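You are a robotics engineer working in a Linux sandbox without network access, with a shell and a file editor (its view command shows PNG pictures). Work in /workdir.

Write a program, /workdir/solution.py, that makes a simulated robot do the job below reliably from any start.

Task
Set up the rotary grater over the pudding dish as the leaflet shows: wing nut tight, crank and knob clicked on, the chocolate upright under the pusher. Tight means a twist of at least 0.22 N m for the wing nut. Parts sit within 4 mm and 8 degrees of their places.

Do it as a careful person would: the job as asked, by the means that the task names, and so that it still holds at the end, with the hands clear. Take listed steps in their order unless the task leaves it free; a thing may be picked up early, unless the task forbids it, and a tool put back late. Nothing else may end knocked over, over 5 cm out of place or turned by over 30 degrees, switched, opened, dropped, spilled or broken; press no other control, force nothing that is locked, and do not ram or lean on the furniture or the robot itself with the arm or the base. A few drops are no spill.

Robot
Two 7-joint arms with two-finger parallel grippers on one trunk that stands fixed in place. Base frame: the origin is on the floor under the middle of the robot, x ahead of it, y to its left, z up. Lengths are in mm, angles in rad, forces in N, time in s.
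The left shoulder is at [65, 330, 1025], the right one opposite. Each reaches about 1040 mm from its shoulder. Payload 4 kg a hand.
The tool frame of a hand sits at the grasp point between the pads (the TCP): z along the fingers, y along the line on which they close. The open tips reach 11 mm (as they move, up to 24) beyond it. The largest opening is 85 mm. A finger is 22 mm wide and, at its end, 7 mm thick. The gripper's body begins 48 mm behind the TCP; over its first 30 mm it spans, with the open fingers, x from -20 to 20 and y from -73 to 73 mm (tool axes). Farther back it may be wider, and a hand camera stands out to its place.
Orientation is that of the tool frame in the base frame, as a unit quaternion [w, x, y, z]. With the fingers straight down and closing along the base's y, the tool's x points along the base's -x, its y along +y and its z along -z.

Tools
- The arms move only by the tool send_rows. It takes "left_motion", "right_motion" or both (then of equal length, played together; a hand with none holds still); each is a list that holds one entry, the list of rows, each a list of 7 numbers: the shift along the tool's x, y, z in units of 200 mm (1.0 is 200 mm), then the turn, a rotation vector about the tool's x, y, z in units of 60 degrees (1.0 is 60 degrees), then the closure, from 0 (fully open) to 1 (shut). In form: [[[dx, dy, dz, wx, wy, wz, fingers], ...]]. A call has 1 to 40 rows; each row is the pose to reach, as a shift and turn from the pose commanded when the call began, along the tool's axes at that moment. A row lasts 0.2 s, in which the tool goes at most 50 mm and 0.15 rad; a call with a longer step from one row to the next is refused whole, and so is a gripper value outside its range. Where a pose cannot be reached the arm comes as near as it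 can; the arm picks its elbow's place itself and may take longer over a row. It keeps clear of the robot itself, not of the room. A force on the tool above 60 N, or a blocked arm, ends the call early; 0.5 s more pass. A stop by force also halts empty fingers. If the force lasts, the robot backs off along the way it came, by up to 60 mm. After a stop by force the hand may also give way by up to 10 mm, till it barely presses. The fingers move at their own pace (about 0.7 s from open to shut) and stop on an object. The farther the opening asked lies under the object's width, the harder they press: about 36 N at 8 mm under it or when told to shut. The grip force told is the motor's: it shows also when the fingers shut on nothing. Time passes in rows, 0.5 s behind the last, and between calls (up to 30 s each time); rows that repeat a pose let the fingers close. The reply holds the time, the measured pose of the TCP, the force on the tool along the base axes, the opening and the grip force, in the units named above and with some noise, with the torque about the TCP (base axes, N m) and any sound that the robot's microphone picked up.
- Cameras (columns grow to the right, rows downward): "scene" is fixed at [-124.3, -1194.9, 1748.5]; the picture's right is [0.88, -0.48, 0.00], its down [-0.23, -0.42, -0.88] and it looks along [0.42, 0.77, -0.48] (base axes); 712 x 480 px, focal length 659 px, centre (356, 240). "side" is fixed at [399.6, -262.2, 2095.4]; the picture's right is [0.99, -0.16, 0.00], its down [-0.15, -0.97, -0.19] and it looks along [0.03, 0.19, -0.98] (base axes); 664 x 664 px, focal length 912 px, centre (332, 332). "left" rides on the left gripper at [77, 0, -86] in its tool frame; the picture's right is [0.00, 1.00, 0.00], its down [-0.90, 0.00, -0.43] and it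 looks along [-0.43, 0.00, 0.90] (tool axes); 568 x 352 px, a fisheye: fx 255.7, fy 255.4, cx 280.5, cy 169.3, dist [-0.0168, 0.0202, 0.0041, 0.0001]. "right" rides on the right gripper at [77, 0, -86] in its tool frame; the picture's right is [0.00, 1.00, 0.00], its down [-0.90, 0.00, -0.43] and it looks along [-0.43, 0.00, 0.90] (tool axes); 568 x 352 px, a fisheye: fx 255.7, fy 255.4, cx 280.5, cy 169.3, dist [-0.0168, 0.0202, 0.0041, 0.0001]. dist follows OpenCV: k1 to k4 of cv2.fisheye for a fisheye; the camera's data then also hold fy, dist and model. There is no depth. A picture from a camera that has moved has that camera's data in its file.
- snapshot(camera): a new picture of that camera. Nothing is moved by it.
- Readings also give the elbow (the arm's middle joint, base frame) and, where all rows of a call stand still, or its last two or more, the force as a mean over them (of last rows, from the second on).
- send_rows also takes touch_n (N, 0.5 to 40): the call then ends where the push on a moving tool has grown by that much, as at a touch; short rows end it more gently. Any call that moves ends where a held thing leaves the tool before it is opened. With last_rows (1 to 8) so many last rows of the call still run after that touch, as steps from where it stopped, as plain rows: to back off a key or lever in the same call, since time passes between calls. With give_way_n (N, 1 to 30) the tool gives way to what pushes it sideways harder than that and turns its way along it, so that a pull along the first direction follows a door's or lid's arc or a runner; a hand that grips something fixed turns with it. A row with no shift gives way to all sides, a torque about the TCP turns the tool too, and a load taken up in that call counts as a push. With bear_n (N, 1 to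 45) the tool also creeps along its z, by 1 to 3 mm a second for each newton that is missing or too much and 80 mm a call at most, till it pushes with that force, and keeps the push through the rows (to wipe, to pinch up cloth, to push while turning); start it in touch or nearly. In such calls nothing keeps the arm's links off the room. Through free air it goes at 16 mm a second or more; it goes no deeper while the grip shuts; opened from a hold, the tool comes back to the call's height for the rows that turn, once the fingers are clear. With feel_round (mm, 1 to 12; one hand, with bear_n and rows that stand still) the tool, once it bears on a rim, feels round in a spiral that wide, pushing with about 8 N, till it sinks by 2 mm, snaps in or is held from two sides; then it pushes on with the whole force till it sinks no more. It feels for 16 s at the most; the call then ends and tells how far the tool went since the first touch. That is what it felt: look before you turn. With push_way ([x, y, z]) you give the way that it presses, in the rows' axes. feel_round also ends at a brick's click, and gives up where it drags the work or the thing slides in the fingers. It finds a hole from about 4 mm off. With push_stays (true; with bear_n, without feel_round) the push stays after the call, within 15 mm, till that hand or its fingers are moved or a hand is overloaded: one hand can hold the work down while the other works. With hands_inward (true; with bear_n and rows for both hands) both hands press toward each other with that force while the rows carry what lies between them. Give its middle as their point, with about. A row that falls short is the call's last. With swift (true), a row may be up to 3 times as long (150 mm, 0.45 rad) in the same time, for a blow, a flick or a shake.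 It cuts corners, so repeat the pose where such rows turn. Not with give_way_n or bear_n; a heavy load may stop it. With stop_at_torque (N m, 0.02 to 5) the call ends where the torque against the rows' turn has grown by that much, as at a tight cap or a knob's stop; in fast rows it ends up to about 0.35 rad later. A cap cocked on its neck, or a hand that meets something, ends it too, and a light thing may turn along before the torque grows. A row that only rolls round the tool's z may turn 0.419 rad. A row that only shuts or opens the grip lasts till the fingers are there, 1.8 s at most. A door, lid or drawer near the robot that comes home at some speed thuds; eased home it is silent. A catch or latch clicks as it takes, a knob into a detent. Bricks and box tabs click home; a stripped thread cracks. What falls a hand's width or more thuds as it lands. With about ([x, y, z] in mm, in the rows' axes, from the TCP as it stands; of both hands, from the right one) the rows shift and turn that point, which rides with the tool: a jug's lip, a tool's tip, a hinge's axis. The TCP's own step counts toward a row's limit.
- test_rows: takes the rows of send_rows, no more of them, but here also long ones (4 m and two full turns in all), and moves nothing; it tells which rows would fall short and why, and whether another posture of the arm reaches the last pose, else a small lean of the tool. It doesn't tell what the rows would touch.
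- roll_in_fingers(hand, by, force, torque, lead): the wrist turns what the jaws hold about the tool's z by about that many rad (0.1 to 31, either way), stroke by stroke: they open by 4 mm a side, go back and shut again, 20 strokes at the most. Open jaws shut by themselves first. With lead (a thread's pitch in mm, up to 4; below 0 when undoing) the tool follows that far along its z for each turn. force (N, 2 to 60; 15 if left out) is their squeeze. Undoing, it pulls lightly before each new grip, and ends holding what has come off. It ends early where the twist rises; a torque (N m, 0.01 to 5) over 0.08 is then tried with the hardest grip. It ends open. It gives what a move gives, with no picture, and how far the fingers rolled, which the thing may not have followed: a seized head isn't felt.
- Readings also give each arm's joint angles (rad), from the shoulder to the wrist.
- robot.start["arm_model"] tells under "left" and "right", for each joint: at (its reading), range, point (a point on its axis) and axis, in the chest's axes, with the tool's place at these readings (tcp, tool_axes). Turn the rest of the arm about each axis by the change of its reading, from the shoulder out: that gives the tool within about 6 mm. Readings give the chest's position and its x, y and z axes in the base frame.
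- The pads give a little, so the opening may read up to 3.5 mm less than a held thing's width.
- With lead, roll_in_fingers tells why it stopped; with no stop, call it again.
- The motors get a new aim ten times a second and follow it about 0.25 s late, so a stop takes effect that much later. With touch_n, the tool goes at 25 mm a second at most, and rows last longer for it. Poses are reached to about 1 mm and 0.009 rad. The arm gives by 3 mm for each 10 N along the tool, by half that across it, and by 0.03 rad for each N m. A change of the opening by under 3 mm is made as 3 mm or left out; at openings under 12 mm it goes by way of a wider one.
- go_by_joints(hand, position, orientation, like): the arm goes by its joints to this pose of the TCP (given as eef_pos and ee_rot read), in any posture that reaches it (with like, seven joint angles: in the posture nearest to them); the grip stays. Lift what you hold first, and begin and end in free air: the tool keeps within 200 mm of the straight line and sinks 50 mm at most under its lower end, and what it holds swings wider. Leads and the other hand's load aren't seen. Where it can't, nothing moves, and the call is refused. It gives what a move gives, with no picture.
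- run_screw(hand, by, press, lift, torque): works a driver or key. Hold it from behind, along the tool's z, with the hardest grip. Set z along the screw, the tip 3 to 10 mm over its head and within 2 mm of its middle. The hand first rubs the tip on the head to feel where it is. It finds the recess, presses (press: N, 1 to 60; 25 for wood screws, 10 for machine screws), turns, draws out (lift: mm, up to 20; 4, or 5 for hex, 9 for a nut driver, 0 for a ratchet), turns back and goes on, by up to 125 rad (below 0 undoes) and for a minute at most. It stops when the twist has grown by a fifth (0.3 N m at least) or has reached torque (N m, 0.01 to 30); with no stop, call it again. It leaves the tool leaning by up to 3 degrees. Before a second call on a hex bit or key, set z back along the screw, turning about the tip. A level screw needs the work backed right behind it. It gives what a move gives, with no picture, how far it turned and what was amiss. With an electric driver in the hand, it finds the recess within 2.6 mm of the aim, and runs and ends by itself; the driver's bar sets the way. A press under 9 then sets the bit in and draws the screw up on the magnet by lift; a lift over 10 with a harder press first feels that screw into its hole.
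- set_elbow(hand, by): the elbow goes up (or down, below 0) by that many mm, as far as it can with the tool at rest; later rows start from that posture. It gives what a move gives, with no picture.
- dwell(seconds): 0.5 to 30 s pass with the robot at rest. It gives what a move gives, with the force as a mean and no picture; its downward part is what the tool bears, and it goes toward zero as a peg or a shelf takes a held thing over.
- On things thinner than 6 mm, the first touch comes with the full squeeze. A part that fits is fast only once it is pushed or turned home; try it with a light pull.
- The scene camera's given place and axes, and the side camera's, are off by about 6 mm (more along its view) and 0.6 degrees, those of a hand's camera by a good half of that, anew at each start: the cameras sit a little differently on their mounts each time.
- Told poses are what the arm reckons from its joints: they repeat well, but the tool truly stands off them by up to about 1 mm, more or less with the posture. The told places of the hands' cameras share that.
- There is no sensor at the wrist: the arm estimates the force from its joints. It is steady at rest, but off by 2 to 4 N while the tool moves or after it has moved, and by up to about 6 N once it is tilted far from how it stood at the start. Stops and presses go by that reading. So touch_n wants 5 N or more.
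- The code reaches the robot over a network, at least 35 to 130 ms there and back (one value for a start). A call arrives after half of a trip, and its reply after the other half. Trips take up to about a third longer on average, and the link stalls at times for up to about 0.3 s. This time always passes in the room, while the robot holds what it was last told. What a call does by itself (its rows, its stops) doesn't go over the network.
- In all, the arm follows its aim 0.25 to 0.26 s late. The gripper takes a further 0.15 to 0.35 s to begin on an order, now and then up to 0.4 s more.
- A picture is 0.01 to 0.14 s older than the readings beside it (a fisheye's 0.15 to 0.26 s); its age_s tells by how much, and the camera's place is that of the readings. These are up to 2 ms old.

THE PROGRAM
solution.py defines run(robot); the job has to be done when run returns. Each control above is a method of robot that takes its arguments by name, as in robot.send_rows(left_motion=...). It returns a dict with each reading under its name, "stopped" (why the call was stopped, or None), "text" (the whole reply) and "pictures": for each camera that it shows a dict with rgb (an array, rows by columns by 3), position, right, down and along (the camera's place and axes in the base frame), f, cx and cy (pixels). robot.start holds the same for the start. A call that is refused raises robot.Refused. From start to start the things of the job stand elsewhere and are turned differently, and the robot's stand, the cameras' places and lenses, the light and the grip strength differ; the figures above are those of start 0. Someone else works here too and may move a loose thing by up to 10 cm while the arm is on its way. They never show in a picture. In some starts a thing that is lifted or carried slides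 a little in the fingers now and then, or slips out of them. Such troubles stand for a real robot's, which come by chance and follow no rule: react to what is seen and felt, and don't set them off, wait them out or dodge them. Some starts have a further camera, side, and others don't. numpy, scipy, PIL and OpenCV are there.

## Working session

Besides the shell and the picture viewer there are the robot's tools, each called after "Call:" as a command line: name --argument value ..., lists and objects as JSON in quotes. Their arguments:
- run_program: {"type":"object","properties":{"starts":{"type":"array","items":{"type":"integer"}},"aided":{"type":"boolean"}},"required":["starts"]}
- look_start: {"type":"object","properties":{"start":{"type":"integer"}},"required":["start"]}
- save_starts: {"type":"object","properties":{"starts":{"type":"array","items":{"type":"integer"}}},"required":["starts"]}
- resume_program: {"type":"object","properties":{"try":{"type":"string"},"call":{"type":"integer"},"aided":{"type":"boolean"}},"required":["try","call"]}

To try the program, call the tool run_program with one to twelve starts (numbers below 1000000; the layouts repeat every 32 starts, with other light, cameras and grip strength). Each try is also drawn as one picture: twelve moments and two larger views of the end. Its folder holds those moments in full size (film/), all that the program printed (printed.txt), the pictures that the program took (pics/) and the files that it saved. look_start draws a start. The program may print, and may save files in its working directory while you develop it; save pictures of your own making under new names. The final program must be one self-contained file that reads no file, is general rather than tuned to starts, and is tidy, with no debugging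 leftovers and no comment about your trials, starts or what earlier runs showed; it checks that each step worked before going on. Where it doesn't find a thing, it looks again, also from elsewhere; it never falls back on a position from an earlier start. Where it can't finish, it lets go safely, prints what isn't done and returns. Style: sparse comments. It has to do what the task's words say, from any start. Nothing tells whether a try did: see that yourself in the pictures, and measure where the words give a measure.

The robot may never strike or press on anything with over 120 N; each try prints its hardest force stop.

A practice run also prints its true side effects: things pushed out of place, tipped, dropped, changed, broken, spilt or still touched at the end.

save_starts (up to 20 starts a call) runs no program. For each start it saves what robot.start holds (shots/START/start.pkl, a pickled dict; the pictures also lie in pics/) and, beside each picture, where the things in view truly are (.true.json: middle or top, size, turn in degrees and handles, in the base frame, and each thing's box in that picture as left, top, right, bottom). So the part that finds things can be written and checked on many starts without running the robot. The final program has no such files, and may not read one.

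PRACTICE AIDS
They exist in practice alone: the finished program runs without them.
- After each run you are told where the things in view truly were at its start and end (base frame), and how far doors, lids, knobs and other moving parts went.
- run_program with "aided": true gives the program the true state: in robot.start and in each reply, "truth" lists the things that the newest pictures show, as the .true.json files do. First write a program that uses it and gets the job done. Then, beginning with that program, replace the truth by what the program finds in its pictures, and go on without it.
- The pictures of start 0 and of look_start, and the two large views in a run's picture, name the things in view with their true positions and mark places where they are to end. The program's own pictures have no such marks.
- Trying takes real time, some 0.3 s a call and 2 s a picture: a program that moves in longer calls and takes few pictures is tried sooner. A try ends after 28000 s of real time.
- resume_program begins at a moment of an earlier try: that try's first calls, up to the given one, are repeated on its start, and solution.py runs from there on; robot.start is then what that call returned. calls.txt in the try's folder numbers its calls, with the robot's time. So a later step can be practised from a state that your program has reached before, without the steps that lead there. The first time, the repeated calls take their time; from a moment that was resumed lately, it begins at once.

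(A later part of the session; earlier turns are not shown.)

```bash
cd /workdir && cat src/d_see.py src/e_kin.py
```

```text
# ---------------------------------------------------------------- fitting a part to pictures

ON_COUNTER = vec(15, 15, 0.2, 0.01, 0.01, 15)
FINE, WIDE = (3, 2, 1.5, 1.5), (8, 6, 4, 3, 2, 1.5, 1.5)
Match = namedtuple("Match", "pose share length")


def share(match):
    return match.share


def nudge(d):
    """Pose of a small shift (mm) and turn (degrees)."""
    return pose(d[:3], rot(np.radians(d[3:6])))


def fit(views, mesh, T0, spread, frame=None, screens=None, reaches=WIDE, focus=np.inf):
    """Lay the mesh's edges on those in the pictures. `spread` says how far the pose may be off along the axes
    of `frame`; edges within `focus` mm of it count most. Gives the pose, the share of the edges that the
    pictures bear out, and the length of the outline in sight."""
    frame = pose(T0[:3, 3]) if frame is None else frame
    local, x = inv(frame) @ T0, np.zeros(6)

    def place(x):
        return frame @ nudge(x) @ local

    for reach in reaches:
        T, seen = place(x), []
        for i, view in enumerate(views):
            idx, s, normal, outline = view.edge_points(mesh, T, screens[i] if screens else ())
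            if len(idx):
                P = mesh.edges[idx, 0] * (1 - s) + mesh.edges[idx, 1] * s
                uv = view.project(apply(T, P))
                to_end = np.linalg.norm(view.project(apply(T, mesh.edges[idx])) - uv[:, None], axis=2).min(1)
                offset, strength = view.find_edges(uv, normal, reach, np.clip(to_end, 1, 5))
                seen.append((view, P, normal, uv + offset[:, None] * normal, strength, outline))
        if sum(s[5].sum() for s in seen) < 8:
            return Match(T0, 0, 0)

        def residual(x):
            T = place(x)
            return np.concatenate([((view.project(apply(T, P)) - goal) * normal).sum(1) for view, P, normal, goal, *_ in seen])

        strength, outline = (np.concatenate([s[k] for s in seen]) for k in (4, 5))
        r = residual(x)
        J = np.stack([(residual(x + 0.01 * e) - r) / 0.01 for e in np.eye(6)], 1)
        far = np.linalg.norm(apply(inv(frame) @ T, np.concatenate([s[1] for s in seen])), axis=1)
        depth = np.concatenate([np.linalg.norm(apply(T, P) - view.T[:3, 3], axis=1) for view, P, *_ in seen])
        worth = np.minimum(depth / 100, 1) ** 3 / (1 + (far / focus) ** 2)
        trust = strength ** 2 / (strength ** 2 + 25) * np.where(outline, 1, 0.5) * worth
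        step = np.zeros(6)
        for _ in range(6):
            w = trust / (1 + ((r + J @ step) / (0.45 * reach)) ** 2) ** 2
            step = -np.linalg.solve(J.T @ (J * w[:, None]) + np.diag(2 / spread ** 2), J.T @ (w * r) + 2 * x / spread ** 2)
        x = x + step
    borne_out = (np.abs(r + J @ step) < np.maximum(1, 130 / depth)) & (strength > 2.5)
    weights = np.where(outline, 1, 0.3) * worth
    return Match(place(x), weights @ borne_out / (weights.sum() + 5), outline @ worth)


def camera_mount(pictures):
    """How a hand's camera truly sits, from pictures of its open fingers; None if they don't show well."""
    views, mesh = [View(pic) for pic in pictures], finger_mesh()
    for view in views:
        view.told = EYE
    best = Match(None, 0, 0)
    for x, y, z in [(0, 0, 0), *product((-3, 3), (0, -3, 3), (0, -6, 6))]:
        best = max(best, fit(views, mesh, shift(x, y, z), vec(5, 5, 5, 0.25, 0.25, 0.25)), key=share)
        if best.share > 0.9:
            break
    return inv(EYE) @ inv(best.pose) @ EYE if best.share > 0.75 else None


def camera_lean(views, at):
    """The mount, turned about the fingertips so that the things too lie where the pictures show them."""
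    mesh, tips, turns = scene(at), shift(z=5), [np.zeros(3)]
    for view in views:
        frame = view.told @ inv(EYE) @ tips
        match = fit([view], mesh, np.eye(4), vec(0.3, 0.3, 0.3, 0.6, 0.6, 0.6), frame, [[view.screen]])
        turns += [rotvec(inv(frame) @ match.pose @ frame)] * 2 * int(match.share > 0.5)
    return inv(EYE) @ tips @ pose(R=rot(-np.mean(turns, 0))) @ inv(tips) @ EYE @ views[0].mount


# ---------------------------------------------------------------- finding things

def plane(xs, ys, z):
    return np.stack([*np.meshgrid(xs, ys, indexing="ij"), np.full((len(xs), len(ys)), z)], -1)


def find_hob(views):
    """The front left corner of the dark hob in the light counter, or None."""
    P = plane(np.arange(100, 1000, 2), np.arange(-900, 500, 2), COUNTER + 2)
    X, Y, _ = plane(np.arange(-100, 101, 2), np.arange(-100, 101, 2), 0).transpose(2, 0, 1)
    hob = (X > 0) & (Y < 0)
    outside, inside = (X > -40) & ~hob & (np.maximum(-X, Y) < 30), hob & (np.minimum(X, -Y) < 30)
    pattern = (outside / outside.sum() - inside / inside.sum()).astype(np.float32)
    score = 0
    for view in views:
        uv = view.project(P)
        bright = np.clip((view.sample(view.channels, uv)[..., 0] - 55) / 25, -1, 1) * view.sees(uv)
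        score = score + np.maximum(cv2.filter2D(bright, -1, pattern) - 1, 0) ** 2
    return P.reshape(-1, 3)[score.argmax(), :2] if score.max() > 0.3 else None


@cache
def level_edges(name, k):
    """Points and directions of the level edges that a part in its k-th rest shows from above."""
    mesh, T, edges = MESH[name], rests(name)[k], []
    for S in spins(4):
        C = S @ turn(EX, 22) @ turn(EZ, 20) @ shift(z=1000) @ DOWN
        view = View(dict(rgb=np.full((300, 300, 3), 99), position=C[:3, 3], right=C[:3, 0], down=C[:3, 1], along=C[:3, 2],
                         f=1000, cx=150, cy=150))
        idx, s, _, _ = view.edge_points(mesh, T, step=1.5)
        a, b = apply(T, mesh.edges[idx, 0]), apply(T, mesh.edges[idx, 1])
        edges.append(np.c_[a + s * (b - a), unit(b - a)])
    edges = np.concatenate(edges)
    edges = np.random.default_rng(0).permutation(edges[np.abs(edges[:, 5]) < 0.4])[:130]
    return edges[:, :3], np.degrees(np.arctan2(edges[:, 4], edges[:, 3]))


class Scan:
    """For each place above the counter and each of eight directions: how well the views agree on a level edge there,
    the known things aside."""

    def __init__(self, views, low, high, known):
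        self.xs, self.ys = np.arange(low[0], high[0], 2), np.arange(low[1], high[1], 2)
        points = cloud(known)
        masks = [view.blind(points) for view in views]
        turns = np.exp(-2j * np.pi * np.arange(8) / 8).astype(np.complex64)[:, None, None]
        self.votes = []
        for z in range(0, 153, 4):
            P, total, count = plane(self.xs, self.ys, COUNTER + z).astype(np.float32), 0, 0.7
            for view, mask in zip(views, masks):
                uv = view.project(P)
                seen, flat = view.sees(uv, mask), view.sample(view.channels, uv)
                slope = cv2.Sobel(flat, -1, 0, 1) + 1j * cv2.Sobel(flat, -1, 1, 0)
                total = total - seen * (slope ** 2).sum(2) / ((np.abs(slope) ** 2).sum(2) + 600)
                count = count + seen
            self.votes.append(np.pad((100 * (turns * total).real / count).astype(np.int8), ((0, 0), (60, 60), (60, 60))))

    def guesses(self, name, k, height):
        """(score, pose) wherever the part might lie in its k-th rest on a top so high."""
        P, directions = level_edges(name, k)
        rest, (n, m), found = rests(name)[k], (len(self.xs), len(self.ys)), []
        period = 360 / (len(SPINS.get(name, "1")) if abs(rest[2, 2]) > 0.99 else 1)
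        for yaw in np.arange(0, period, max(2, 170 / RADIUS[name])):
            A = shift(z=height) @ turn(EZ, yaw)
            cells = np.round(apply(A, P) / vec(2, 2, 4)).astype(int) + (60, 60, 0)
            score = np.zeros((n, m), np.int16)
            for (i, j, z), way in zip(cells, np.round((directions + yaw) / 22.5).astype(int) % 8):
                score += self.votes[z][way, i:i + n, j:j + m]
            for _ in range(8):
                i, j = np.unravel_index(score.argmax(), score.shape)
                found.append((score[i, j] / len(P) / 100, shift(self.xs[i], self.ys[j], COUNTER) @ A @ rest))
                score[max(i - 6, 0):i + 7, max(j - 6, 0):j + 7] = 0
        return found


def centre(name, T):
    return apply(T, CENTRE[name])


def apart(name, A, B):
    """Distance (mm) and turn (degrees) between two poses of a part, its like sides aside."""
    return np.linalg.norm(centre(name, A) - centre(name, B)), min(gap(A @ S, B)[1] for S in ALIKE.get(name, [np.eye(4)]))


def resting(name, T):
    """The pose nearest to T in which the part rests on the counter."""
    down = -T[2, :3]
    options = [rest @ S for rest in rests(name)[name == "drum":] for S in ALIKE[name]]
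    rest = min(options, key=lambda A: angle(-A[2, :3], down))
    R = rot(np.radians(angle(-rest[2, :3], down)) * unit(np.cross(T[:3, :3] @ -rest[2, :3], -EZ))) @ T[:3, :3]
    return pose(vec(*centre(name, T)[:2], COUNTER + centre(name, rest)[2]) - R @ CENTRE[name], R)


# the ranges of redness and of lightness
RED, GREY, BLACK = ((0.2, 1), (0, 200)), ((-1, 0.3), (30, 200)), ((-1, 0.3), (0, 68))
COLOURS = dict(base=RED, housing=GREY, washer=BLACK, nut=GREY, dish=((-1, 0.5), (0, 200)), drum=((-1, 0.45), (30, 200)),
               crank=RED, knob=BLACK, hopper=GREY, chocolate=((-1, 0.42), (0, 68)), pusher=RED)


def right_colour(views, name, T, at):
    samples = [np.zeros((0, 2))]
    for view, hiding in zip(views, screens(views, name, T, at)):
        P = apply(T, CLOUD[name][::3])
        uv = view.project(P)[None]
        seen = view.sees(uv)
        for tris in hiding[1:]:
            seen &= ~hidden(P, tris, view.T[:3, 3])
        r, g, _ = view.sample(view.rgb, uv)[seen].T
        samples.append(np.c_[(r - g) / (r + g + 1), view.sample(view.channels, uv)[seen][:, 0]])
    samples = np.concatenate(samples)
    if not len(samples):
        return False
    low, high = np.transpose(COLOURS[name])
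    colour = np.median(samples, 0)
    return bool(((low < colour) & (colour < high)).all())


def stands(name, T, at):
    """Is the counter or the base's plate under the part?"""
    if apply(T, CLOUD[name])[:, 2].min() < COUNTER + PLATE / 2:
        return True
    return "base" in at and (np.abs(apply(inv(at["base"]), centre(name, T))[:2]) < (92, 64)).all()


def overlap(name, T, at):
    """Does the part at T stand where one of the others is?"""
    P = apply(T, CLOUD[name])
    for other, A in at.items():
        if other != name and np.linalg.norm(centre(name, T) - centre(other, A)) < RADIUS[name] + RADIUS[other]:
            if (cKDTree(apply(A, CLOUD[other])).query(P)[0] < 3.5).mean() > 0.45:
                return True
    return False


def screens(views, name, T, at):
    """For each view, the triangles of whatever may hide the part."""
    found = []
    for view in views:
        eye = view.T[:3, 3]
        sight = centre(name, T) - eye
        found.append([view.screen])
        for other, A in at.items():
            d = centre(other, A) - eye
            along = np.clip(d @ sight / (sight @ sight), 0, 1)
            if other != name and np.linalg.norm(d - along * sight) < RADIUS[other] + along * RADIUS[name]:
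                found[-1].append(apply(A, MESH[other].tris))
    return found


def refit(views, name, T, at, spread=ON_COUNTER, reaches=FINE):
    return fit(views, MESH[name], T, spread, pose(centre(name, T)), screens(views, name, T, at), reaches)


def polish(views, name, match, at, spread=ON_COUNTER):
    """The best of several fits that begin round the match."""
    middle = pose(centre(name, match.pose))
    for d in np.diag([2.5, 2.5, 0, 0, 0, 6])[[0, 1, 5]]:
        for sign in (1, -1):
            if match.share < 0.85:
                match = max(match, refit(views, name, middle @ nudge(sign * d) @ inv(middle) @ match.pose, at, spread), key=share)
    return match


def search(scan, views, name, at, ways, ruled_out):
    """The best match for a part among the things `at` their poses, for these ways to lie (rest, height of the top)."""
    guesses = sorted((g for way in ways for g in scan.guesses(name, *way)), key=lambda g: -g[0])
    tried, matches = list(ruled_out), [Match(None, 0, 0)]
    for score, T in guesses:
        if len(matches) > 5 + len(ways) or score < 0.1:
            break
        if any(far < 7 and turned < 25 for far, turned in (apart(name, T, A) for A in tried)):
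            continue
        tried.append(T)
        if stands(name, T, at) and right_colour(views, name, T, at) and not overlap(name, T, at):
            match = refit(views, name, T, at)
            matches += [match] * int(match.length > 1.5 * RADIUS[name])
    return polish(views, name, max(matches, key=share), at) if len(matches) > 1 else matches[0]


# ---------------------------------------------------------------- kinematics

def spin(axis, angles):
    return Rotation.from_rotvec(np.outer(angles, axis)).as_matrix()


def euler_zyz(R, sign):
    return np.c_[np.arctan2(sign * R[:, 1, 2], sign * R[:, 0, 2]), sign * np.arccos(np.clip(R[:, 2, 2], -1, 1)),
                 np.arctan2(sign * R[:, 2, 1], -sign * R[:, 2, 0])]


class Chain:
    """An arm's joints, reckoned from its upright zero posture."""

    def __init__(self, model, chest):
        T, points, axes = np.eye(4), [], []
        for p, a, q in zip(model["point"], model["axis"], model["at"]):
            points.append(apply(T, p))
            axes.append(T[:3, :3] @ unit(vec(*a)))
            R = rot(-axes[-1] * q)
            T = pose(points[-1] - R @ points[-1], R) @ T
        self.points, self.axes = np.array(points) + chest, np.round(axes)
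        self.tool = moved(T @ pose(model["tcp"], np.transpose(model["tool_axes"])), chest)
        self.tool[:3, :3] = np.round(self.tool[:3, :3])
        self.signs = self.axes.sum(1)
        self.limits = np.array(model["range"])
        self.shoulder = vec(*self.points[0, :2], self.points[1, 2])
        self.upper, self.fore, self.hand = np.diff([*self.points[1::2, 2], self.tool[2, 3]])

    def forward(self, Q):
        """Elbows, wrists and tool poses of the postures Q."""
        Q = np.atleast_2d(Q)
        R, t, joints = np.tile(np.eye(3), (len(Q), 1, 1)), np.zeros((len(Q), 3)), []
        for p, a, q in zip(self.points, self.axes, Q.T):
            joints.append(R @ p + t)
            R = R @ spin(a, q)
            t = joints[-1] - R @ p
        T = np.tile(np.eye(4), (len(Q), 1, 1))
        T[:, :3, :3], T[:, :3, 3] = R @ self.tool[:3, :3], R @ self.tool[:3, 3] + t
        return joints[3], joints[5], T

    def inverse(self, T, swivels, signs=((1, 1), (-1, 1), (1, -1), (-1, -1))):
        """Postures that reach T with the elbow swung by these angles from straight up."""
        wrist = T[:3, 3] - self.hand * T[:3, 2]
        swivel = np.radians(np.tile(swivels, len(signs)))[:, None]
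        s2, s6 = np.repeat(signs, len(swivels), 0).T
        aim = np.tile(wrist, (len(swivel), 1))
        for _ in range(3):
            d = np.linalg.norm(aim - self.shoulder, axis=1, keepdims=True)
            n = (aim - self.shoulder) / d
            up = unit(EZ - n * n[:, 2:])
            c = np.clip((d * d + self.upper ** 2 - self.fore ** 2) / (2 * d * self.upper), -0.9999, 0.9999)
            u = c * n + np.sqrt(1 - c * c) * (np.cos(swivel) * up + np.sin(swivel) * np.cross(n, up))
            f = unit(n * d - self.upper * u)
            y = unit(np.cross(u, f))
            last = np.stack([np.cross(y, f), y, f], 1) @ T[:3, :3] @ self.tool[:3, :3].T
            Q = np.c_[euler_zyz(np.stack([np.cross(y, u), y, u], 2), s2), np.arccos(np.clip((u * f).sum(1), -1, 1)),
                      euler_zyz(last, s6)] * self.signs
            miss = wrist - self.forward(Q)[1]
            aim = aim + miss
        return Q[np.linalg.norm(miss, axis=1) < 6]

    def drift(self, q, poses):
        """The postures that the arm takes by itself, moving its joints least, as its tool goes through these poses."""
        Q = []
        for T in poses:
            for _ in range(3):
                misses = np.array([np.r_[(T[:3, 3] - A[:3, 3]) / 1000, rotvec(T @ inv(A))]
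                                   for A in self.forward(np.r_[q[None], q + 1e-4 * np.eye(7)])[2]])
                J = (misses[0] - misses[1:]).T / 1e-4
                q = q + J.T @ np.linalg.solve(J @ J.T + 2e-4 * np.eye(6), misses[0])
            Q.append(q)
        return np.array(Q)

    def within_reach(self, T):
        return np.linalg.norm(T[..., :3, 3] - self.hand * T[..., :3, 2] - self.shoulder, axis=-1) < self.upper + self.fore - 8

    def slack(self, Q):
        """How far each posture stays from the joints' ends, rad."""
        return np.minimum(Q - self.limits[:, 0], self.limits[:, 1] - Q).min(-1)


def quaternion(T):
    x, y, z, w = Rotation.from_matrix(T[:3, :3]).as_quat()
    return [float(w), float(x), float(y), float(z)]


def read_pose(reply, side):
    w, x, y, z = reply[side + "_ee_rot"]
    return pose(reply[side + "_eef_pos"], Rotation.from_quat([x, y, z, w]).as_matrix())
```

```bash
cd /workdir && cat src/f_room.py src/g_arm.py
```

```text
# ---------------------------------------------------------------- the room, and ways through it

def region(*planes):
    """Convex solid: the points p with n.p <= n.q for each (n, q)."""
    return np.array([[*unit(vec(*n)), -unit(vec(*n)) @ vec(*q)] for n, q in planes])


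def kitchen(corner):
    """The fixed furniture, laid out from the hob's front left corner."""
    def at(x, y, z=0):
        return corner[0] + x, corner[1] + y, COUNTER + z

    def block(x, y0, y1, z):
        return region(((-1, 0, 0), at(x, 0)), ((0, -1, 0), at(0, y0)), ((0, 1, 0), at(0, y1)), ((0, 0, 1), at(0, 0, z)))

    return {
        "counter": block(-95, -2000, 2000, 0),
        "fridge": block(-118, 537, 2000, 2000),
        "fridge handle": block(-185, 1060, 1140, 2000),
        "hob": block(0, -2000, -35, 58),
        "pot": block(0, -2000, -255, 165),
        "back wall": block(530, -2000, 2000, 2000),
        "leaflet": region(((-0.82, 0, 0.57), at(302, 0)), ((0, 0, 1), at(0, 0, 285)), ((0, -1, 0), at(0, 30))),
        "hood": region(((-0.79, 0, -0.61), at(422, 0, 440)), ((0, 1, 0), at(0, 70)), ((0, 0, -1), at(0, 0, 440))),
    }


def room_gap(room, P):
    """Distance of the points P from the furniture."""
    free = np.inf
    for planes in room.values():
        out = P @ planes[:, :3].T + planes[:, 3]
        free = np.minimum(free, np.linalg.norm(np.maximum(out, 0), axis=-1) + np.minimum(out.max(-1), 0))
    return free


def line_of_balls(a, b, radius, n):
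    return np.c_[np.linspace(a, b, n), np.full(n, radius)]


TRUNK = np.r_[line_of_balls(vec(-70, 0, 750), vec(-70, 0, 1450), 35, 17), [[-15, 0, 1540, 105]]]


def hand_balls(opening, load=None):
    """Balls (x, y, z, radius) in the tool frame that cover the hand, and the points it carries."""
    y, tip = opening / 2, tip_reach(opening)
    balls = [(0, 0, z, 43) for z in (-265, -225, -185, -150, -115)] + [(81, 0, -98, 25), (-42, 0, -102, 23)]
    for s in (-1, 1):
        balls += [(62, 26 * s, -151, 24), (0, s * (y + 3), tip - 9, 13), (0, s * (y + 3), tip - 28, 13),
                  (0, s * (y + 16), tip - 47, 19), (0, s * (44 + 0.13 * opening), -64 - 0.1 * opening, 25)]
    if load is not None:
        cells = np.unique(np.round(load / 14), axis=0) * 14
        balls += [(*c, 10) for c in cells]
    return np.array(balls, float)


def arm_balls(chain, Q, hand):
    """Centres (per posture) and radii of the balls that cover an arm."""
    elbow, wrist, T = chain.forward(Q)
    upper = [chain.shoulder + s * (elbow - chain.shoulder) for s in np.linspace(0.25, 1, 6)]
    fore = [elbow + s * (wrist - elbow) for s in np.linspace(0.17, 1, 6)]
    tool = np.einsum("nij,kj->nki", T[:, :3, :3], hand[:, :3]) + T[:, None, :3, 3]
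    return np.concatenate([np.stack(upper + fore, 1), tool], 1), np.r_[[52] * 5, 68, 58, 48, 46, 46, 50, 58, hand[:, 3]]


def ball_gap(C, balls):
    return (cdist(C.reshape(-1, 3), balls[:, :3]) - balls[:, 3]).min(1).reshape(C.shape[:2])


class Space:
    """What an arm must keep clear of: furniture, the robot (balls) and the things on the counter (points)."""

    def __init__(self, chain, hand, room, balls, points):
        self.chain, self.hand, self.room = chain, hand, room
        self.balls, self.things = np.r_[TRUNK, balls], cKDTree(points)
        self.column = line_of_balls(chain.shoulder - 280 * EZ, chain.shoulder, 70, 6)

    def room_round(self, Q, count=None):
        """Free room round each ball of each posture; of the first `count` balls alone if given."""
        C, r = arm_balls(self.chain, Q, self.hand)
        C, r = C[:, :count], r[:count]
        free = np.minimum(self.things.query(C, distance_upper_bound=110)[0], ball_gap(C, self.balls) - 15)
        free[:, 10:] = np.minimum(free[:, 10:], ball_gap(C[:, 10:], self.column))
        return np.minimum(np.minimum(free, room_gap(self.room, C)) - r, 50)

    def clearance(self, Q):
        return self.room_round(Q).min(1)

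    def hand_room(self, poses, spare=0):
        """Free room round the hand and its load at each of these poses; the furniture may come `spare` mm nearer."""
        C = self.hand[:, :3] @ np.swapaxes(poses[..., :3, :3], -1, -2) + poses[..., None, :3, 3]
        return (np.minimum(self.things.query(C, distance_upper_bound=55)[0], room_gap(self.room, C) + spare) - self.hand[:, 3]).min(-1)

    def postures(self, T, count=None):
        """The postures that reach T, and how awkward each is."""
        Q = self.chain.inverse(T, np.arange(-130, 131, 10))
        Q = Q[(self.chain.slack(Q) > 0.07) & (Q[:, 3] > 0.3)]
        if not len(Q):
            return Q, np.zeros(0)
        free = self.room_round(Q, count)
        ok = (free[:, :12].min(1) > 12) & (free.min(1) > 3)
        Q, links = Q[ok], free[ok, :12].min(1)
        tight = np.c_[self.chain.slack(Q) / 0.4, (Q[:, 3] - 0.2) / 0.45, np.abs(Q[:, 5]) / 0.4, links / 50]
        return Q, 15 * (np.maximum(1 - tight, 0) ** 2).sum(1)

    def link_room(self, T, now):
        """Free room round the arm's links when the tool has gone straight to T from the posture `now`."""
        Q = self.chain.inverse(T, np.arange(-160, 161, 5))
        Q = Q[self.chain.slack(Q) > 0] if len(Q) else Q
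        far = np.linalg.norm(Q - now, axis=1)
        return self.room_round(Q[far.argmin()][None], 12).min() if len(Q) and far.min() < 1 else -20

    def elbow_room(self, now, poses):
        """How far the links stay from the furniture while the tool goes through these poses in rows."""
        C, r = arm_balls(self.chain, self.chain.drift(now, poses), self.hand)
        return (room_gap(self.room, C[:, :12]) - r[:12]).min()

    def thread(self, stages, now):
        """The easiest unbroken run of postures through the stages (postures, awkwardness), and its cost."""
        total, links = stages[0][1] + 0.7 * np.linalg.norm(stages[0][0] - now, axis=1), []
        for (before, _), (Q, cost) in zip(stages, stages[1:]):
            if not len(before) or not len(Q):
                return None, np.inf
            far = cdist(before, Q)
            options = total[:, None] + np.where(far < 1.0, 3 * far ** 2, np.inf)
            links.append(options.argmin(0))
            total = options.min(0) + cost * 3 / len(stages)
        picks = [total.argmin()]
        for link in links[::-1]:
            picks.append(link[picks[-1]])
        return [Q[k] for (Q, _), k in zip(stages, picks[::-1])], total.min()

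    def open_between(self, a, b, margin):
        Q = np.linspace(a, b, int((np.abs(b - a) * vec(1, 1, 0.8, 0.8, 0.5, 0.5, 0.3)).sum() / 0.04) + 2)
        return (self.clearance(Q) >= margin(Q)).all()

    def route(self, a, b):
        """Postures from a to b with free straight ways between them, or None."""
        ends, rng = self.clearance(np.array([a, b])), np.random.default_rng(0)
        for wanted in (20, 8):
            def margin(Q):
                return np.minimum(wanted, (ends - 2.5 + 25 * cdist(Q, [a, b]) ** 2).min(1))

            path = [a, b] if self.open_between(a, b, margin) else self.explore(a, b, margin, rng)
            if path:
                return self.shorten(path, margin, rng)
        return None

    def explore(self, a, b, margin, rng):
        trees = [([a], [-1]), ([b], [-1])]

        def grow(tree, goal, most):
            nodes, parents = tree
            k = int(np.linalg.norm(np.array(nodes) - goal, axis=1).argmin())
            for _ in range(most):
                d = goal - nodes[k]
                last = np.linalg.norm(d) < 0.4
                q = goal if last else nodes[k] + 0.4 * unit(d)
                if not self.open_between(nodes[k], q, margin):
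                    break
                nodes.append(q)
                parents.append(k)
                k = len(nodes) - 1
                if last:
                    return k, True
            return k, False

        def branch(tree, k):
            return [] if k < 0 else branch(tree, tree[1][k]) + [tree[0][k]]

        for n in range(900):
            s = rng.random()
            goal = a + s * (b - a) + rng.normal(size=7) * (0.3 + min(n, 300) / 400)
            goal = np.clip(goal, self.chain.limits[:, 0] + 0.1, self.chain.limits[:, 1] - 0.1)
            i, _ = grow(trees[n % 2], goal, 2)
            j, met = grow(trees[1 - n % 2], trees[n % 2][0][i], 30)
            if met:
                i, j = (i, j) if n % 2 == 0 else (j, i)
                return branch(trees[0], i) + branch(trees[1], j)[::-1][1:]
        return None

    def shorten(self, path, margin, rng):
        for _ in range(60):
            if len(path) < 3:
                break
            i, j = np.sort(rng.choice(len(path) - 1, 2, replace=False))
            p, q = (path[k] + rng.random() * (path[k + 1] - path[k]) for k in (i, j))
            if self.open_between(p, q, margin):
                path = path[:i + 1] + [p, q] + path[j + 1:]
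        short = [0]
        while short[-1] < len(path) - 1:
            i = short[-1]
            short.append(next(j for j in range(len(path) - 1, i, -1) if j == i + 1 or self.open_between(path[i], path[j], margin)))
        return [path[k] for k in short]


# ---------------------------------------------------------------- the arms

class Trouble(Exception):
    """A step went wrong and can be tried again."""


class Lost(Exception):
    """The job can't be finished."""


def between(A, B, s):
    return pose(A[:3, 3] + s * (B[:3, 3] - A[:3, 3]), A[:3, :3] @ rot(s * rotvec(inv(A) @ B)))


class Arm:
    def __init__(self, cell, side):
        self.cell, self.side = cell, side
        self.chain = Chain(cell.reply["arm_model"][side], vec(*cell.reply["chest position"]))
        self.mount = np.eye(4)
        self.closure = float(np.clip(1 - self.opening / 85, 0, 1))
        self.holds = self.held = self.width = None

    def read(self, key):
        return np.array(self.cell.reply[f"{self.side}_{key}"], float)

    T = property(lambda self: read_pose(self.cell.reply, self.side))
    q = property(lambda self: self.read("joint angles"))
    force = property(lambda self: self.read("contact_force"))
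    moment = property(lambda self: self.read("moment"))
    opening = property(lambda self: float(self.read("opening")))

    def rows(self, poses):
        steps = [inv(self.T) @ T for T in poses]
        return [[[*(D[:3, 3] / 200).tolist(), *(rotvec(D) / np.radians(60)).tolist(), self.closure] for D in steps]]

    def follow(self, poses, **options):
        """Through these poses, a row each; more rows where a step is too long for one."""
        path = []
        for A, B in zip([self.T, *poses], poses):
            far, turned = gap(A, B)
            n = int(max(far / 45, turned / 8.2)) + 1
            path += [between(A, B, k / n) for k in range(1, n + 1)]
        reply = self.cell.call("send_rows", **{self.side + "_motion": self.rows(path[:40])}, **options)
        return reply if len(path) <= 40 or self.mishap(reply) else self.follow(path[40:], **options)

    def move(self, T, step=25, rest=1, **options):
        """Straight to T, `step` mm a row."""
        far, turned = gap(self.T, T)
        n = int(max(far / step, turned / 7)) + 1
        return self.follow([between(self.T, T, k / n) for k in range(1, n + 1)] + [T] * rest, **options)

    def slide(self, d, **options):
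        return self.move(moved(self.T, d), **options)

    def go(self, T, **options):
        self.check(self.move(T, **options))

    def open_to(self, opening, T=None):
        self.closure = float(np.clip(1 - opening / 85, 0, 1))
        return self.follow([self.T if T is None else T] * 3)

    def hop(self, q, T=None, splits=2):
        """Through free air to the posture q."""
        T = self.chain.forward(q)[2][0] if T is None else T
        try:
            reply = self.cell.call("go_by_joints", hand=self.side, position=T[:3, 3].tolist(), orientation=quaternion(T), like=q.tolist())
        except self.cell.robot.Refused:
            if splits:
                self.hop(self.q + 0.45 * (q - self.q), None, splits - 1)
                return self.hop(q, T, splits - 1)
            reply = self.move(T)
        self.check(reply)

    def mishap(self, reply):
        if self.holds and self.opening < self.width - 5:
            return f"the {self.holds} has slipped out of the fingers"
        if "out of reach" in reply["text"] or "leant on" in reply["text"]:
            return f"the {self.side} arm is hindered"
        return reply["stopped"]

    def check(self, reply):
        if self.mishap(reply):
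            raise Trouble(self.mishap(reply))

    def view(self, reply):
        return View(reply["pictures"][self.side], self.mount, apply(self.T, hand_screen(self.opening)))

    def look(self):
        self.cell.call("dwell", seconds=0.5)
        return self.view(self.cell.robot.snapshot(camera=self.side))
```

```bash
cd /workdir && cat src/h_plan.py src/i_cell.py
```

```text
# ---------------------------------------------------------------- ways to take a part and bring it to its place

def across(heading, height):
    return shift(z=height) @ turn(EZ, heading + 90) @ DOWN


def endwise(height):
    return shift(z=height) @ turn(EX, 90)


# the tool's pose in the part, the width there, how far the pads may reach beyond, cost
PINCHES = {
    "housing": [(across(90, 122), 35.2, 9, 0), (across(0, 124), 40.4, 5, 10), (across(90, 89.5), 56.4, 15, 20),
                (across(90, 42), 32.2, 15, 20), (across(0, 42), 32.4, 15, 20)],
    "washer": [(across(0, 5.5), 21.6, 4.2, 0)],
    "nut": [(across(90, 6), 16, 4.7, 0), (across(0, 13), 34, 9, 12)],
    "dish": [(across(0, 29), 57.3, 10, 0)],
    "drum": [(across(0, 90), 52.4, 11, 0)],
    "crank": [(across(90, 11), 24.8, 9.5, 0)] + [(across(a, 13.5), 24.8, 5, 5) for a in (0, 30, 60, 120, 150)],
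    "knob": [(across(0, 26), 24.5, 8, 0), (endwise(17.5), 34.7, 15, 15)],
    "hopper": [(across(90, 29), 42.1, 12, 0), (across(0, 29), 47.1, 12, 0)],
    "chocolate": [(across(0, 25), 22.4, 5, 0)],
    "pusher": [(across(90, 29), 26.2, 6, 0), (across(0, 29), 31.1, 6, 0)],
}
PLAY = 12

# in the leaflet's order: what a part sits on, its pose there, how far before that it starts its way in,
# and how far short of it the part may stop when it has gone in
Seat = namedtuple("Seat", "parent pose lead slack")
SEATS = {
    "housing": Seat("base", POST, 48, 5),
    "washer": Seat("base", STUD @ shift(z=6.6), 30, 8),
    "nut": Seat("base", STUD @ shift(z=20.6), 18, 2.5),
    "dish": Seat("base", RECESS @ shift(z=-9.5), 27, 4),
    "drum": Seat("housing", AXLE @ shift(z=49.5) @ DOWN, 88, 4),
    "crank": Seat("housing", AXLE @ shift(z=34.5), 28, 7),
    "knob": Seat("crank", shift(PIN, 0, 7.5), 35, 7),
    "hopper": Seat("housing", shift(z=119), 24, 4),
    "chocolate": Seat("housing", shift(z=140), 30, 5),
    "pusher": Seat("housing", shift(z=142.5), 29, 5),
}
CLICKED = ("crank", "knob")

Goal = namedtuple("Goal", "pose out cost")
Plan = namedtuple("Plan", "cost arm name width held pick goal poses postures")


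def earlier(name):
    return list(SEATS)[:list(SEATS).index(name)]


def later(name):
    return list(SEATS)[list(SEATS).index(name) + 1:]


def seat_of(name, at, loose):
    parent = SEATS[name].parent
    return (seat_of(parent, at, loose) if parent in loose else at[parent]) @ SEATS[name].pose


def seat_goals(name, at, loose):
    T = seat_of(name, at, loose)
    cost = -30 if name == "chocolate" else 0  # the fingers always come close to the hopper's rim
    ways = [(S, cost) for S in SPINS[name]]
    if name == "nut":  # it bottoms after whole turns, and has to do so where the fingers can bear on its wings' faces
        ways = [(S @ turn(EZ, a), 8 * (a in (-60, 45))) for S in SPINS[name] for a in range(-60, 46, 15)]
    return [Goal(T @ S, T[:3, 2] * SEATS[name].lead, cost) for S, cost in ways]


def pinch(frame, tilt, width, room):
    """The tool's pose in a part's frame; a tilt above 0 brings the hand's camera over the part."""
    down = vec(-np.sin(np.radians(tilt)), 0, np.cos(np.radians(tilt)))
    tip = tip_reach(width)
    middle, corner = vec(0, 0, tip - 9), vec(-11 * np.clip(tilt / 20, -1, 1), 0, tip)
    reach = 11 * abs(down[0]) + 9 * max(down[2], 0)
    spot = middle
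    if abs(tilt) < 80 and reach > room:
        spot = middle + (corner - middle) * min(1, (reach - room) / ((corner - middle) @ down))
    return frame @ turn(EY, tilt) @ pose(-spot)


def lean(T):
    return angle(T[:3, 2], -EZ)


def awkward(T, free):
    """Cost of a tool pose with so much room round the hand: leaning, with the camera low, or in a tight spot."""
    return 0.06 * lean(T) + 8 * max(0, -T[2, 0]) + 60 / max(free - 3, 0.5) - 5


def upward(T):
    return [moved(T, h * EZ) for h in (0, 20, 40, 60)]


def way_in(T, out):
    return [T, T @ shift(z=-30), moved(T, out / 2)] + upward(moved(T, out))[:3]


class Planner:
    """Plans for one part among the things `at` their poses; `holder` is the arm that has it already."""

    def __init__(self, cell, name, at, holder=None, mounted=()):
        self.cell, self.name, self.start, self.holder = cell, name, at[name], holder
        self.others = cloud({k: T for k, T in at.items() if k != name})
        self.loose = cKDTree(cloud({k: T for k, T in at.items() if k != name and k in cell.loose and k not in mounted}))
        self.bare = {arm: cell.space(arm, self.others, hand_balls(50), alone=True) for arm in cell.arms}
        self.known = {}

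    def room_for(self, poses, opening):
        if not any(arm.chain.within_reach(poses[0]) for arm in self.cell.arms):
            return 0
        corners = np.array([apply(T, hand_corners(opening)[2:]) for T in poses])
        free = min(room_gap(self.cell.walls, corners).min() - 4, corners[..., 2].min() - COUNTER + 1)
        for T in poses:
            if free > 4:
                free = min(free, hand_clearance(T, opening, self.others))
        return free

    def picks(self, G, width):
        """(cost, tool pose, the part in the tool's frame) for the pinch G on each like side of the part."""
        own = apply(self.start, CLOUD[self.name])
        for S in ALIKE[self.name]:
            T = self.start @ S @ G
            if T[2, 2] > -0.3 or abs(T[2, 1]) > 0.72:
                continue
            tips = np.r_[hand_corners(width)[:2], hand_corners(width + PLAY)[:2]]
            back = max(0, COUNTER + 1.2 - apply(T, tips)[..., 2].min()) / -T[2, 2]
            T = T @ shift(z=-back)
            free = self.room_for(upward(T), width + PLAY) if back < 7 else 0
            if free > 4 and min(hand_clearance(A, width + PLAY, own) for A in upward(T)[:2]) > 3:
                yield awkward(T, free) + back + 10 * T[2, 1] ** 2, T, inv(G @ shift(z=-round(back, 1)))

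    def places(self, held, width, goals):
        for goal in goals:
            T = goal.pose @ inv(held)
            free = self.room_for(way_in(T, goal.out), width + PLAY - 3) if T[2, 2] < -0.03 else 0
            if free > 4:
                yield awkward(T, free) + goal.cost, goal

    def open_to_part(self, goal):
        swept = [apply(moved(goal.pose, s * goal.out), CLOUD[self.name]) for s in (0, 0.5, 1)]
        return self.loose.query(np.concatenate(swept), distance_upper_bound=7)[0].min() > 6

    def grips(self):
        """(cost, width, tool pose, the part in the tool's frame) for all ways to take the part."""
        if self.holder:
            return [(0, round(self.holder.opening), self.holder.T, self.holder.held)]
        return [(cost + c, width, T, held)
                for frame, width, room, cost in PINCHES[self.name]
                for flip in ((0, 180) if len(SPINS[self.name]) == 1 else (0,))
                for tilt in range(-170, 171, 10)
                for c, T, held in self.picks(pinch(frame @ turn(EZ, flip), tilt, width, room), width)]

    def options(self, goals):
        goals, places, found = [goal for goal in goals if self.open_to_part(goal)], {}, []
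        for cost, width, T, held in self.grips() if goals else ():
            key = (held.round(1) + 0).tobytes()
            if key not in places:
                places[key] = list(self.places(held, width, goals))
            for c, goal in places[key]:
                turned = 3 - np.trace((T @ held)[:3, :3].T @ goal.pose[:3, :3])
                found.append((cost + c + turned, width, T, held, goal))
        return sorted(found, key=lambda option: option[0])

    def carry(self, space, pick, held, goal, long_way):
        """Tool poses that lift the part, take it low across the counter and bring it before its place."""
        first, last = moved(pick @ held, 40 * EZ), moved(goal.pose, goal.out)
        spin, way = rotvec(last @ inv(first)), last[:3, 3] - first[:3, 3]
        if long_way:
            spin = spin - 2 * np.pi * unit(spin)
        lifts, found = np.arange(0, 221, 20), []
        spare = max(0, 8 - (room_gap(space.room, apply(first @ inv(held), space.hand[:, :3])) - space.hand[:, 3]).min())
        for bend in (0, 70, -70, 140, -140):
            n = int(max(np.hypot(np.linalg.norm(way), 2.3 * bend) / 70, np.linalg.norm(spin) / 0.45)) + 1
            s = np.linspace(0, 1, 3 * n + 1)[:, None]
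            track = first[:3, 3] + s * way + 4 * s * (1 - s) * bend * unit(np.cross(EZ, way))
            if bend and not self.cell.over_counter(track[1:-1], 20).all():
                continue
            line = np.array([pose(p, rot(t * spin) @ first[:3, :3]) @ inv(held) for p, t in zip(track, s)])
            grid = np.array([shift(z=h) for h in lifts]) @ line[:, None]
            free = (space.hand_room(grid, spare) > 7) & space.chain.within_reach(grid)
            stretches = [free[max(k - 3, 0):k + 4].all(0) for k in range(0, len(line), 3)]
            if all(stretch.any() for stretch in stretches):
                poses = [column[stretch.argmax()] for column, stretch in zip(grid[::3], stretches)]
                found.append((np.mean([(T @ held)[2, 3] for T in poses]) + 0.15 * abs(bend), poses + [line[-1]]))
                if found[-1][0] < track[:, 2].mean() + 35:
                    break
        return min(found, key=lambda f: f[0])[1] if found else None

    def stage(self, arm, T):
        key = arm.side, T.round(1).tobytes()
            self.known[key] = self.bare[arm].postures(T, 14)

    def best(self, goals, also=None, effort=120):
        """The easiest plan that brings the part to one of the goals, or None."""
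        best, tries = None, 0
        for cost, width, pick, held, goal in self.options(goals):
            if tries > effort or best and (cost > best.cost or tries > 10):
                break
            for arm in [self.holder] if self.holder else self.cell.arms:
                ends = [(arm.q[None], np.zeros(1)) if self.holder else self.stage(arm, pick)]
                if len(ends[0][0]):
                    ends.append(self.stage(arm, goal.pose @ inv(held)))
                if not len(ends[-1][0]) or best and cost + sum(c.min() for _, c in ends) > best.cost:
                    continue
                tries += 1
                space = self.cell.space(arm, self.others, hand_balls(width, apply(held, CLOUD[self.name])), alone=True)
                for long_way in (False, True) if gap(pick @ held, goal.pose)[1] > 100 else (False,):
                    poses = self.carry(space, pick, held, goal, long_way)
                    if poses is None:
                        continue
                    stages = [space.postures(T, 14) for T in poses[:-1]] + [self.stage(arm, poses[-1])]
                    postures, strain = space.thread([ends[0], *stages, ends[1]], arm.q)
                    plan = Plan(cost + strain + 12 * self.cell.setbacks[self.name, arm], arm, self.name, width, held, pick, goal, poses, postures)
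                    if plan.cost < (best.cost if best else np.inf) and (also is None or also(plan)):
                        best = plan
        return best


def in_the_way(plan, at):
    """The things, nearest first, that the plan's hand or part comes close to."""
    poses = upward(plan.pick) + way_in(plan.goal.pose @ inv(plan.held), plan.goal.out)
    swept = cKDTree(np.concatenate([apply(T @ plan.held, CLOUD[plan.name]) for T in poses[4:]]))
    free = {}
    for name, T in at.items():
        P = apply(T, CLOUD[name])
        free[name] = min(swept.query(P)[0].min() - 2, *(hand_clearance(A, plan.width + PLAY, P) for A in poses))
    return sorted((name for name in free if free[name] < 8), key=free.get)


def disc(middle, radius):
    return np.concatenate([np.c_[middle[:2] + circle(r), np.full(24, COUNTER)] for r in np.linspace(10, radius, 5)])


def swept(plan):
    """Points of the hand and the part where they pass low over the counter."""
    poses = upward(plan.pick) + way_in(plan.goal.pose @ inv(plan.held), plan.goal.out)
    P = np.concatenate([apply(T, np.r_[hand_corners(plan.width + PLAY).reshape(-1, 3), apply(plan.held, CLOUD[plan.name])]) for T in poses])
    return P[P[:, 2] < COUNTER + 75]


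def wrench(base, swing, tilt):
    """The tool's pose on the wing nut, swung round the stud from the side away from the post."""
    return base @ STUD @ shift(z=16.5) @ turn(EZ, swing - 90) @ DOWN @ turn(EY, tilt) @ shift(7.5, 0, -2 - tip_reach(16))


def backing(drum):
    """(cost, tool pose) in which two fingers, 36 mm apart, rest against the end of the drum's collar."""
    along = heading(-drum[:3, 2])
    for roll, tilt, flip in product((0, 20, -20, 40, -40), (0, 20, 40), (0, 180)):
        R = turn(EZ, along + 180) @ turn(EX, roll) @ DOWN @ turn(EY, tilt) @ turn(EZ, flip)
        T = pose(apply(drum, (0, 0, 96))) @ R @ shift(z=(3 if tilt else 12) - tip_reach(36))
        depth = apply(inv(drum) @ T, hand_corners(36)[:2])[..., 2].min() - 96
        yield abs(roll) / 8 + tilt / 8, moved(T, -depth * drum[:3, 2])


# ---------------------------------------------------------------- getting about

PARKED = {side: pose((150, 300 * s, 1150)) @ turn(EZ, 90 * s) @ DOWN for side, s in (("left", 1), ("right", -1))}


def aimed(spot, yaw, down, distance):
    """Tool pose whose camera looks at the spot along this heading, so many degrees below the level."""
    R = (turn(EZ, yaw + 180) @ DOWN @ turn(EY, 115.5 - down))[:3, :3]
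    return pose(spot - R @ (vec(77, 0, -86) + distance * vec(-0.43, 0, 0.9)), R)


class Cell:
    """The robot, the furniture, and where the parts were last seen."""

    def __init__(self, robot):
        self.robot, self.reply = robot, robot.start
        self.right, self.left = self.arms = [Arm(self, side) for side in ("right", "left")]
        self.at, self.loose = {}, set(SEATS)
        self.corner = self.room = None
        self.snapped, self.busy, self.setbacks = False, None, Counter()

    def call(self, name, **given):
        self.reply = getattr(self.robot, name)(**given)
        self.snapped |= "snap" in self.reply["text"].partition("heard")[2]
        for arm in self.arms:
            if arm.holds:
                self.at[arm.holds] = arm.T @ arm.held
        return self.reply

    @property
    def walls(self):
        return {name: planes for name, planes in self.room.items() if name != "counter"}

    def other(self, arm):
        return self.left if arm is self.right else self.right

    def over_counter(self, P, margin=0):
        P = P[..., :2] - self.corner
        return ((P > vec(-48, 0) + margin) & (P < vec(302, 525) - margin)).all(-1)

    def on_counter(self, x, y, z=0):
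        return vec(*(self.corner + (x, y)), COUNTER + z)

    def obstacles(self):
        if not self.at:
            return np.array([self.on_counter(x, y, 130) for x in range(-40, 300, 15) for y in range(0, 525, 15)])
        return cloud({name: T for name, T in self.at.items() if name not in (self.right.holds, self.left.holds)})

    def space(self, arm, points=None, hand=None, alone=False):
        other = self.other(arm)
        balls = line_of_balls(other.chain.shoulder - 280 * EZ, other.chain.shoulder, 70, 6)
        if not alone:
            C, r = arm_balls(other.chain, other.q, hand_balls(other.opening))
            balls = np.r_[np.c_[C[0], r], balls]
        if hand is None:
            hand = hand_balls(arm.opening, apply(arm.held, CLOUD[arm.holds]) if arm.holds else None)
        return Space(arm.chain, hand, self.room, balls, self.obstacles() if points is None else points)

    def travel(self, arm, T, posture=None):
        """Round all obstacles to the tool pose T."""
        space = self.space(arm)
        if posture is None:
            Q, cost = space.postures(T, 14)
            if not len(Q):
                raise Trouble(f"the {arm.side} arm can't reach its goal")
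            posture = Q[(cost + 2 * np.linalg.norm(Q - arm.q, axis=1)).argmin()]
        space.room = self.room | {"counter": self.room["counter"] - vec(0, 0, 0, 40) * self.room["counter"][:, 2:3]}
        path = space.route(arm.q, posture)
        if path is None:
            raise Trouble(f"the {arm.side} arm finds no free way")
        stops = [q for a, b in zip(path, path[1:]) for q in np.linspace(a, b, int(np.abs(b - a)[:6].max() / 0.8) + 2)[1:]]
        for q in stops[:-1]:
            arm.hop(q)
        arm.hop(posture, T)

    def parked(self, arm):
        return gap(arm.T, PARKED[arm.side])[0] < 10

    def park(self, arm):
        if not self.parked(arm):
            self.travel(arm, PARKED[arm.side])

    def withdraw(self, arm):
        """Out from among the things, by the straight ways that leave hand and arm most room."""
        points, space = self.obstacles(), self.space(arm)
        for _ in range(4):
            T = arm.T
            if space.hand_room(T) > 14 and T[2, 3] > COUNTER + 65 and space.link_room(T, arm.q) > 8:
                return

            def room(way):
                poses = [moved(T, d * way) for d in (4, 10, 20, 35)]
                close = sum(min(hand_clearance(A, round(arm.opening), points), 9) for A in poses)
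                links = space.link_room(poses[-1], arm.q)
                return 2 * close + space.hand_room(poses[-1]) / 2 + 5 * way[2] + min(links, 25) / 2 + 6 * min(links - 10, 0)

            back, ahead = -T[:3, 2], unit(T[:3, 2] * vec(1, 1, 0))
            ways = [unit(way) for way in (back, EZ, back + EZ, back + T[:3, 0], back - T[:3, 0], EZ + ahead / 2, EZ - EY / 2)]
            arm.move(moved(T, 35 * max(ways, key=room)), step=10, touch_n=15)

    def viewpoint(self, arm, spot, yaw, down, distance):
        """(cost, tool pose, posture) from which the arm sees the spot about as asked, with nothing in between."""
        space, options = self.space(arm), [(np.inf, None, None)]
        for turned, steeper, farther in product(range(-180, 180, 30), (0, -20, 20), (0, 50)):
            T = aimed(spot, yaw + turned, down + steeper, distance + farther)
            sight = spot + np.arange(45, 140, 10)[:, None] * unit((T @ EYE)[:3, 3] - spot)
            cost = abs(turned) / 8 + abs(steeper) / 4 + farther / 10
            cost += 30 * (distance < 200 and space.things.query(sight)[0].min() < 15)
            if cost < min(o[0] for o in options) and space.hand_room(T) > 15:
                Q, effort = space.postures(T)
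                effort = cost + effort + np.linalg.norm(Q - arm.q, axis=1)
                options += [(c, T, q) for c, q in zip(effort, Q)]
        return min(options, key=lambda o: o[0])

    def look_at(self, arm, spot, yaw, down, distance):
        """A list with the picture, or an empty one if there is no place to take it from."""
        _, T, posture = self.viewpoint(arm, spot, yaw, down, distance)
        if T is None:
            return []
        self.travel(arm, T, posture)
        return [arm.look()]

    def survey(self, arm, stops):
        self.park(self.other(arm))
        arm.open_to(85)
        return [view for x, y, yaw in stops for view in self.look_at(arm, self.on_counter(x, y), yaw, 85, 290)]

    def look_closely(self, spot, yaw=0, down=70):
        """As look_at, from near, with the arm that gets there more easily."""
        arm = min(self.arms, key=lambda a: self.viewpoint(a, spot, yaw, down, 170)[0] + 10 * self.parked(a))
        self.park(self.other(arm))
        arm.open_to(85)
        return self.look_at(arm, spot, yaw, down, 170)
```

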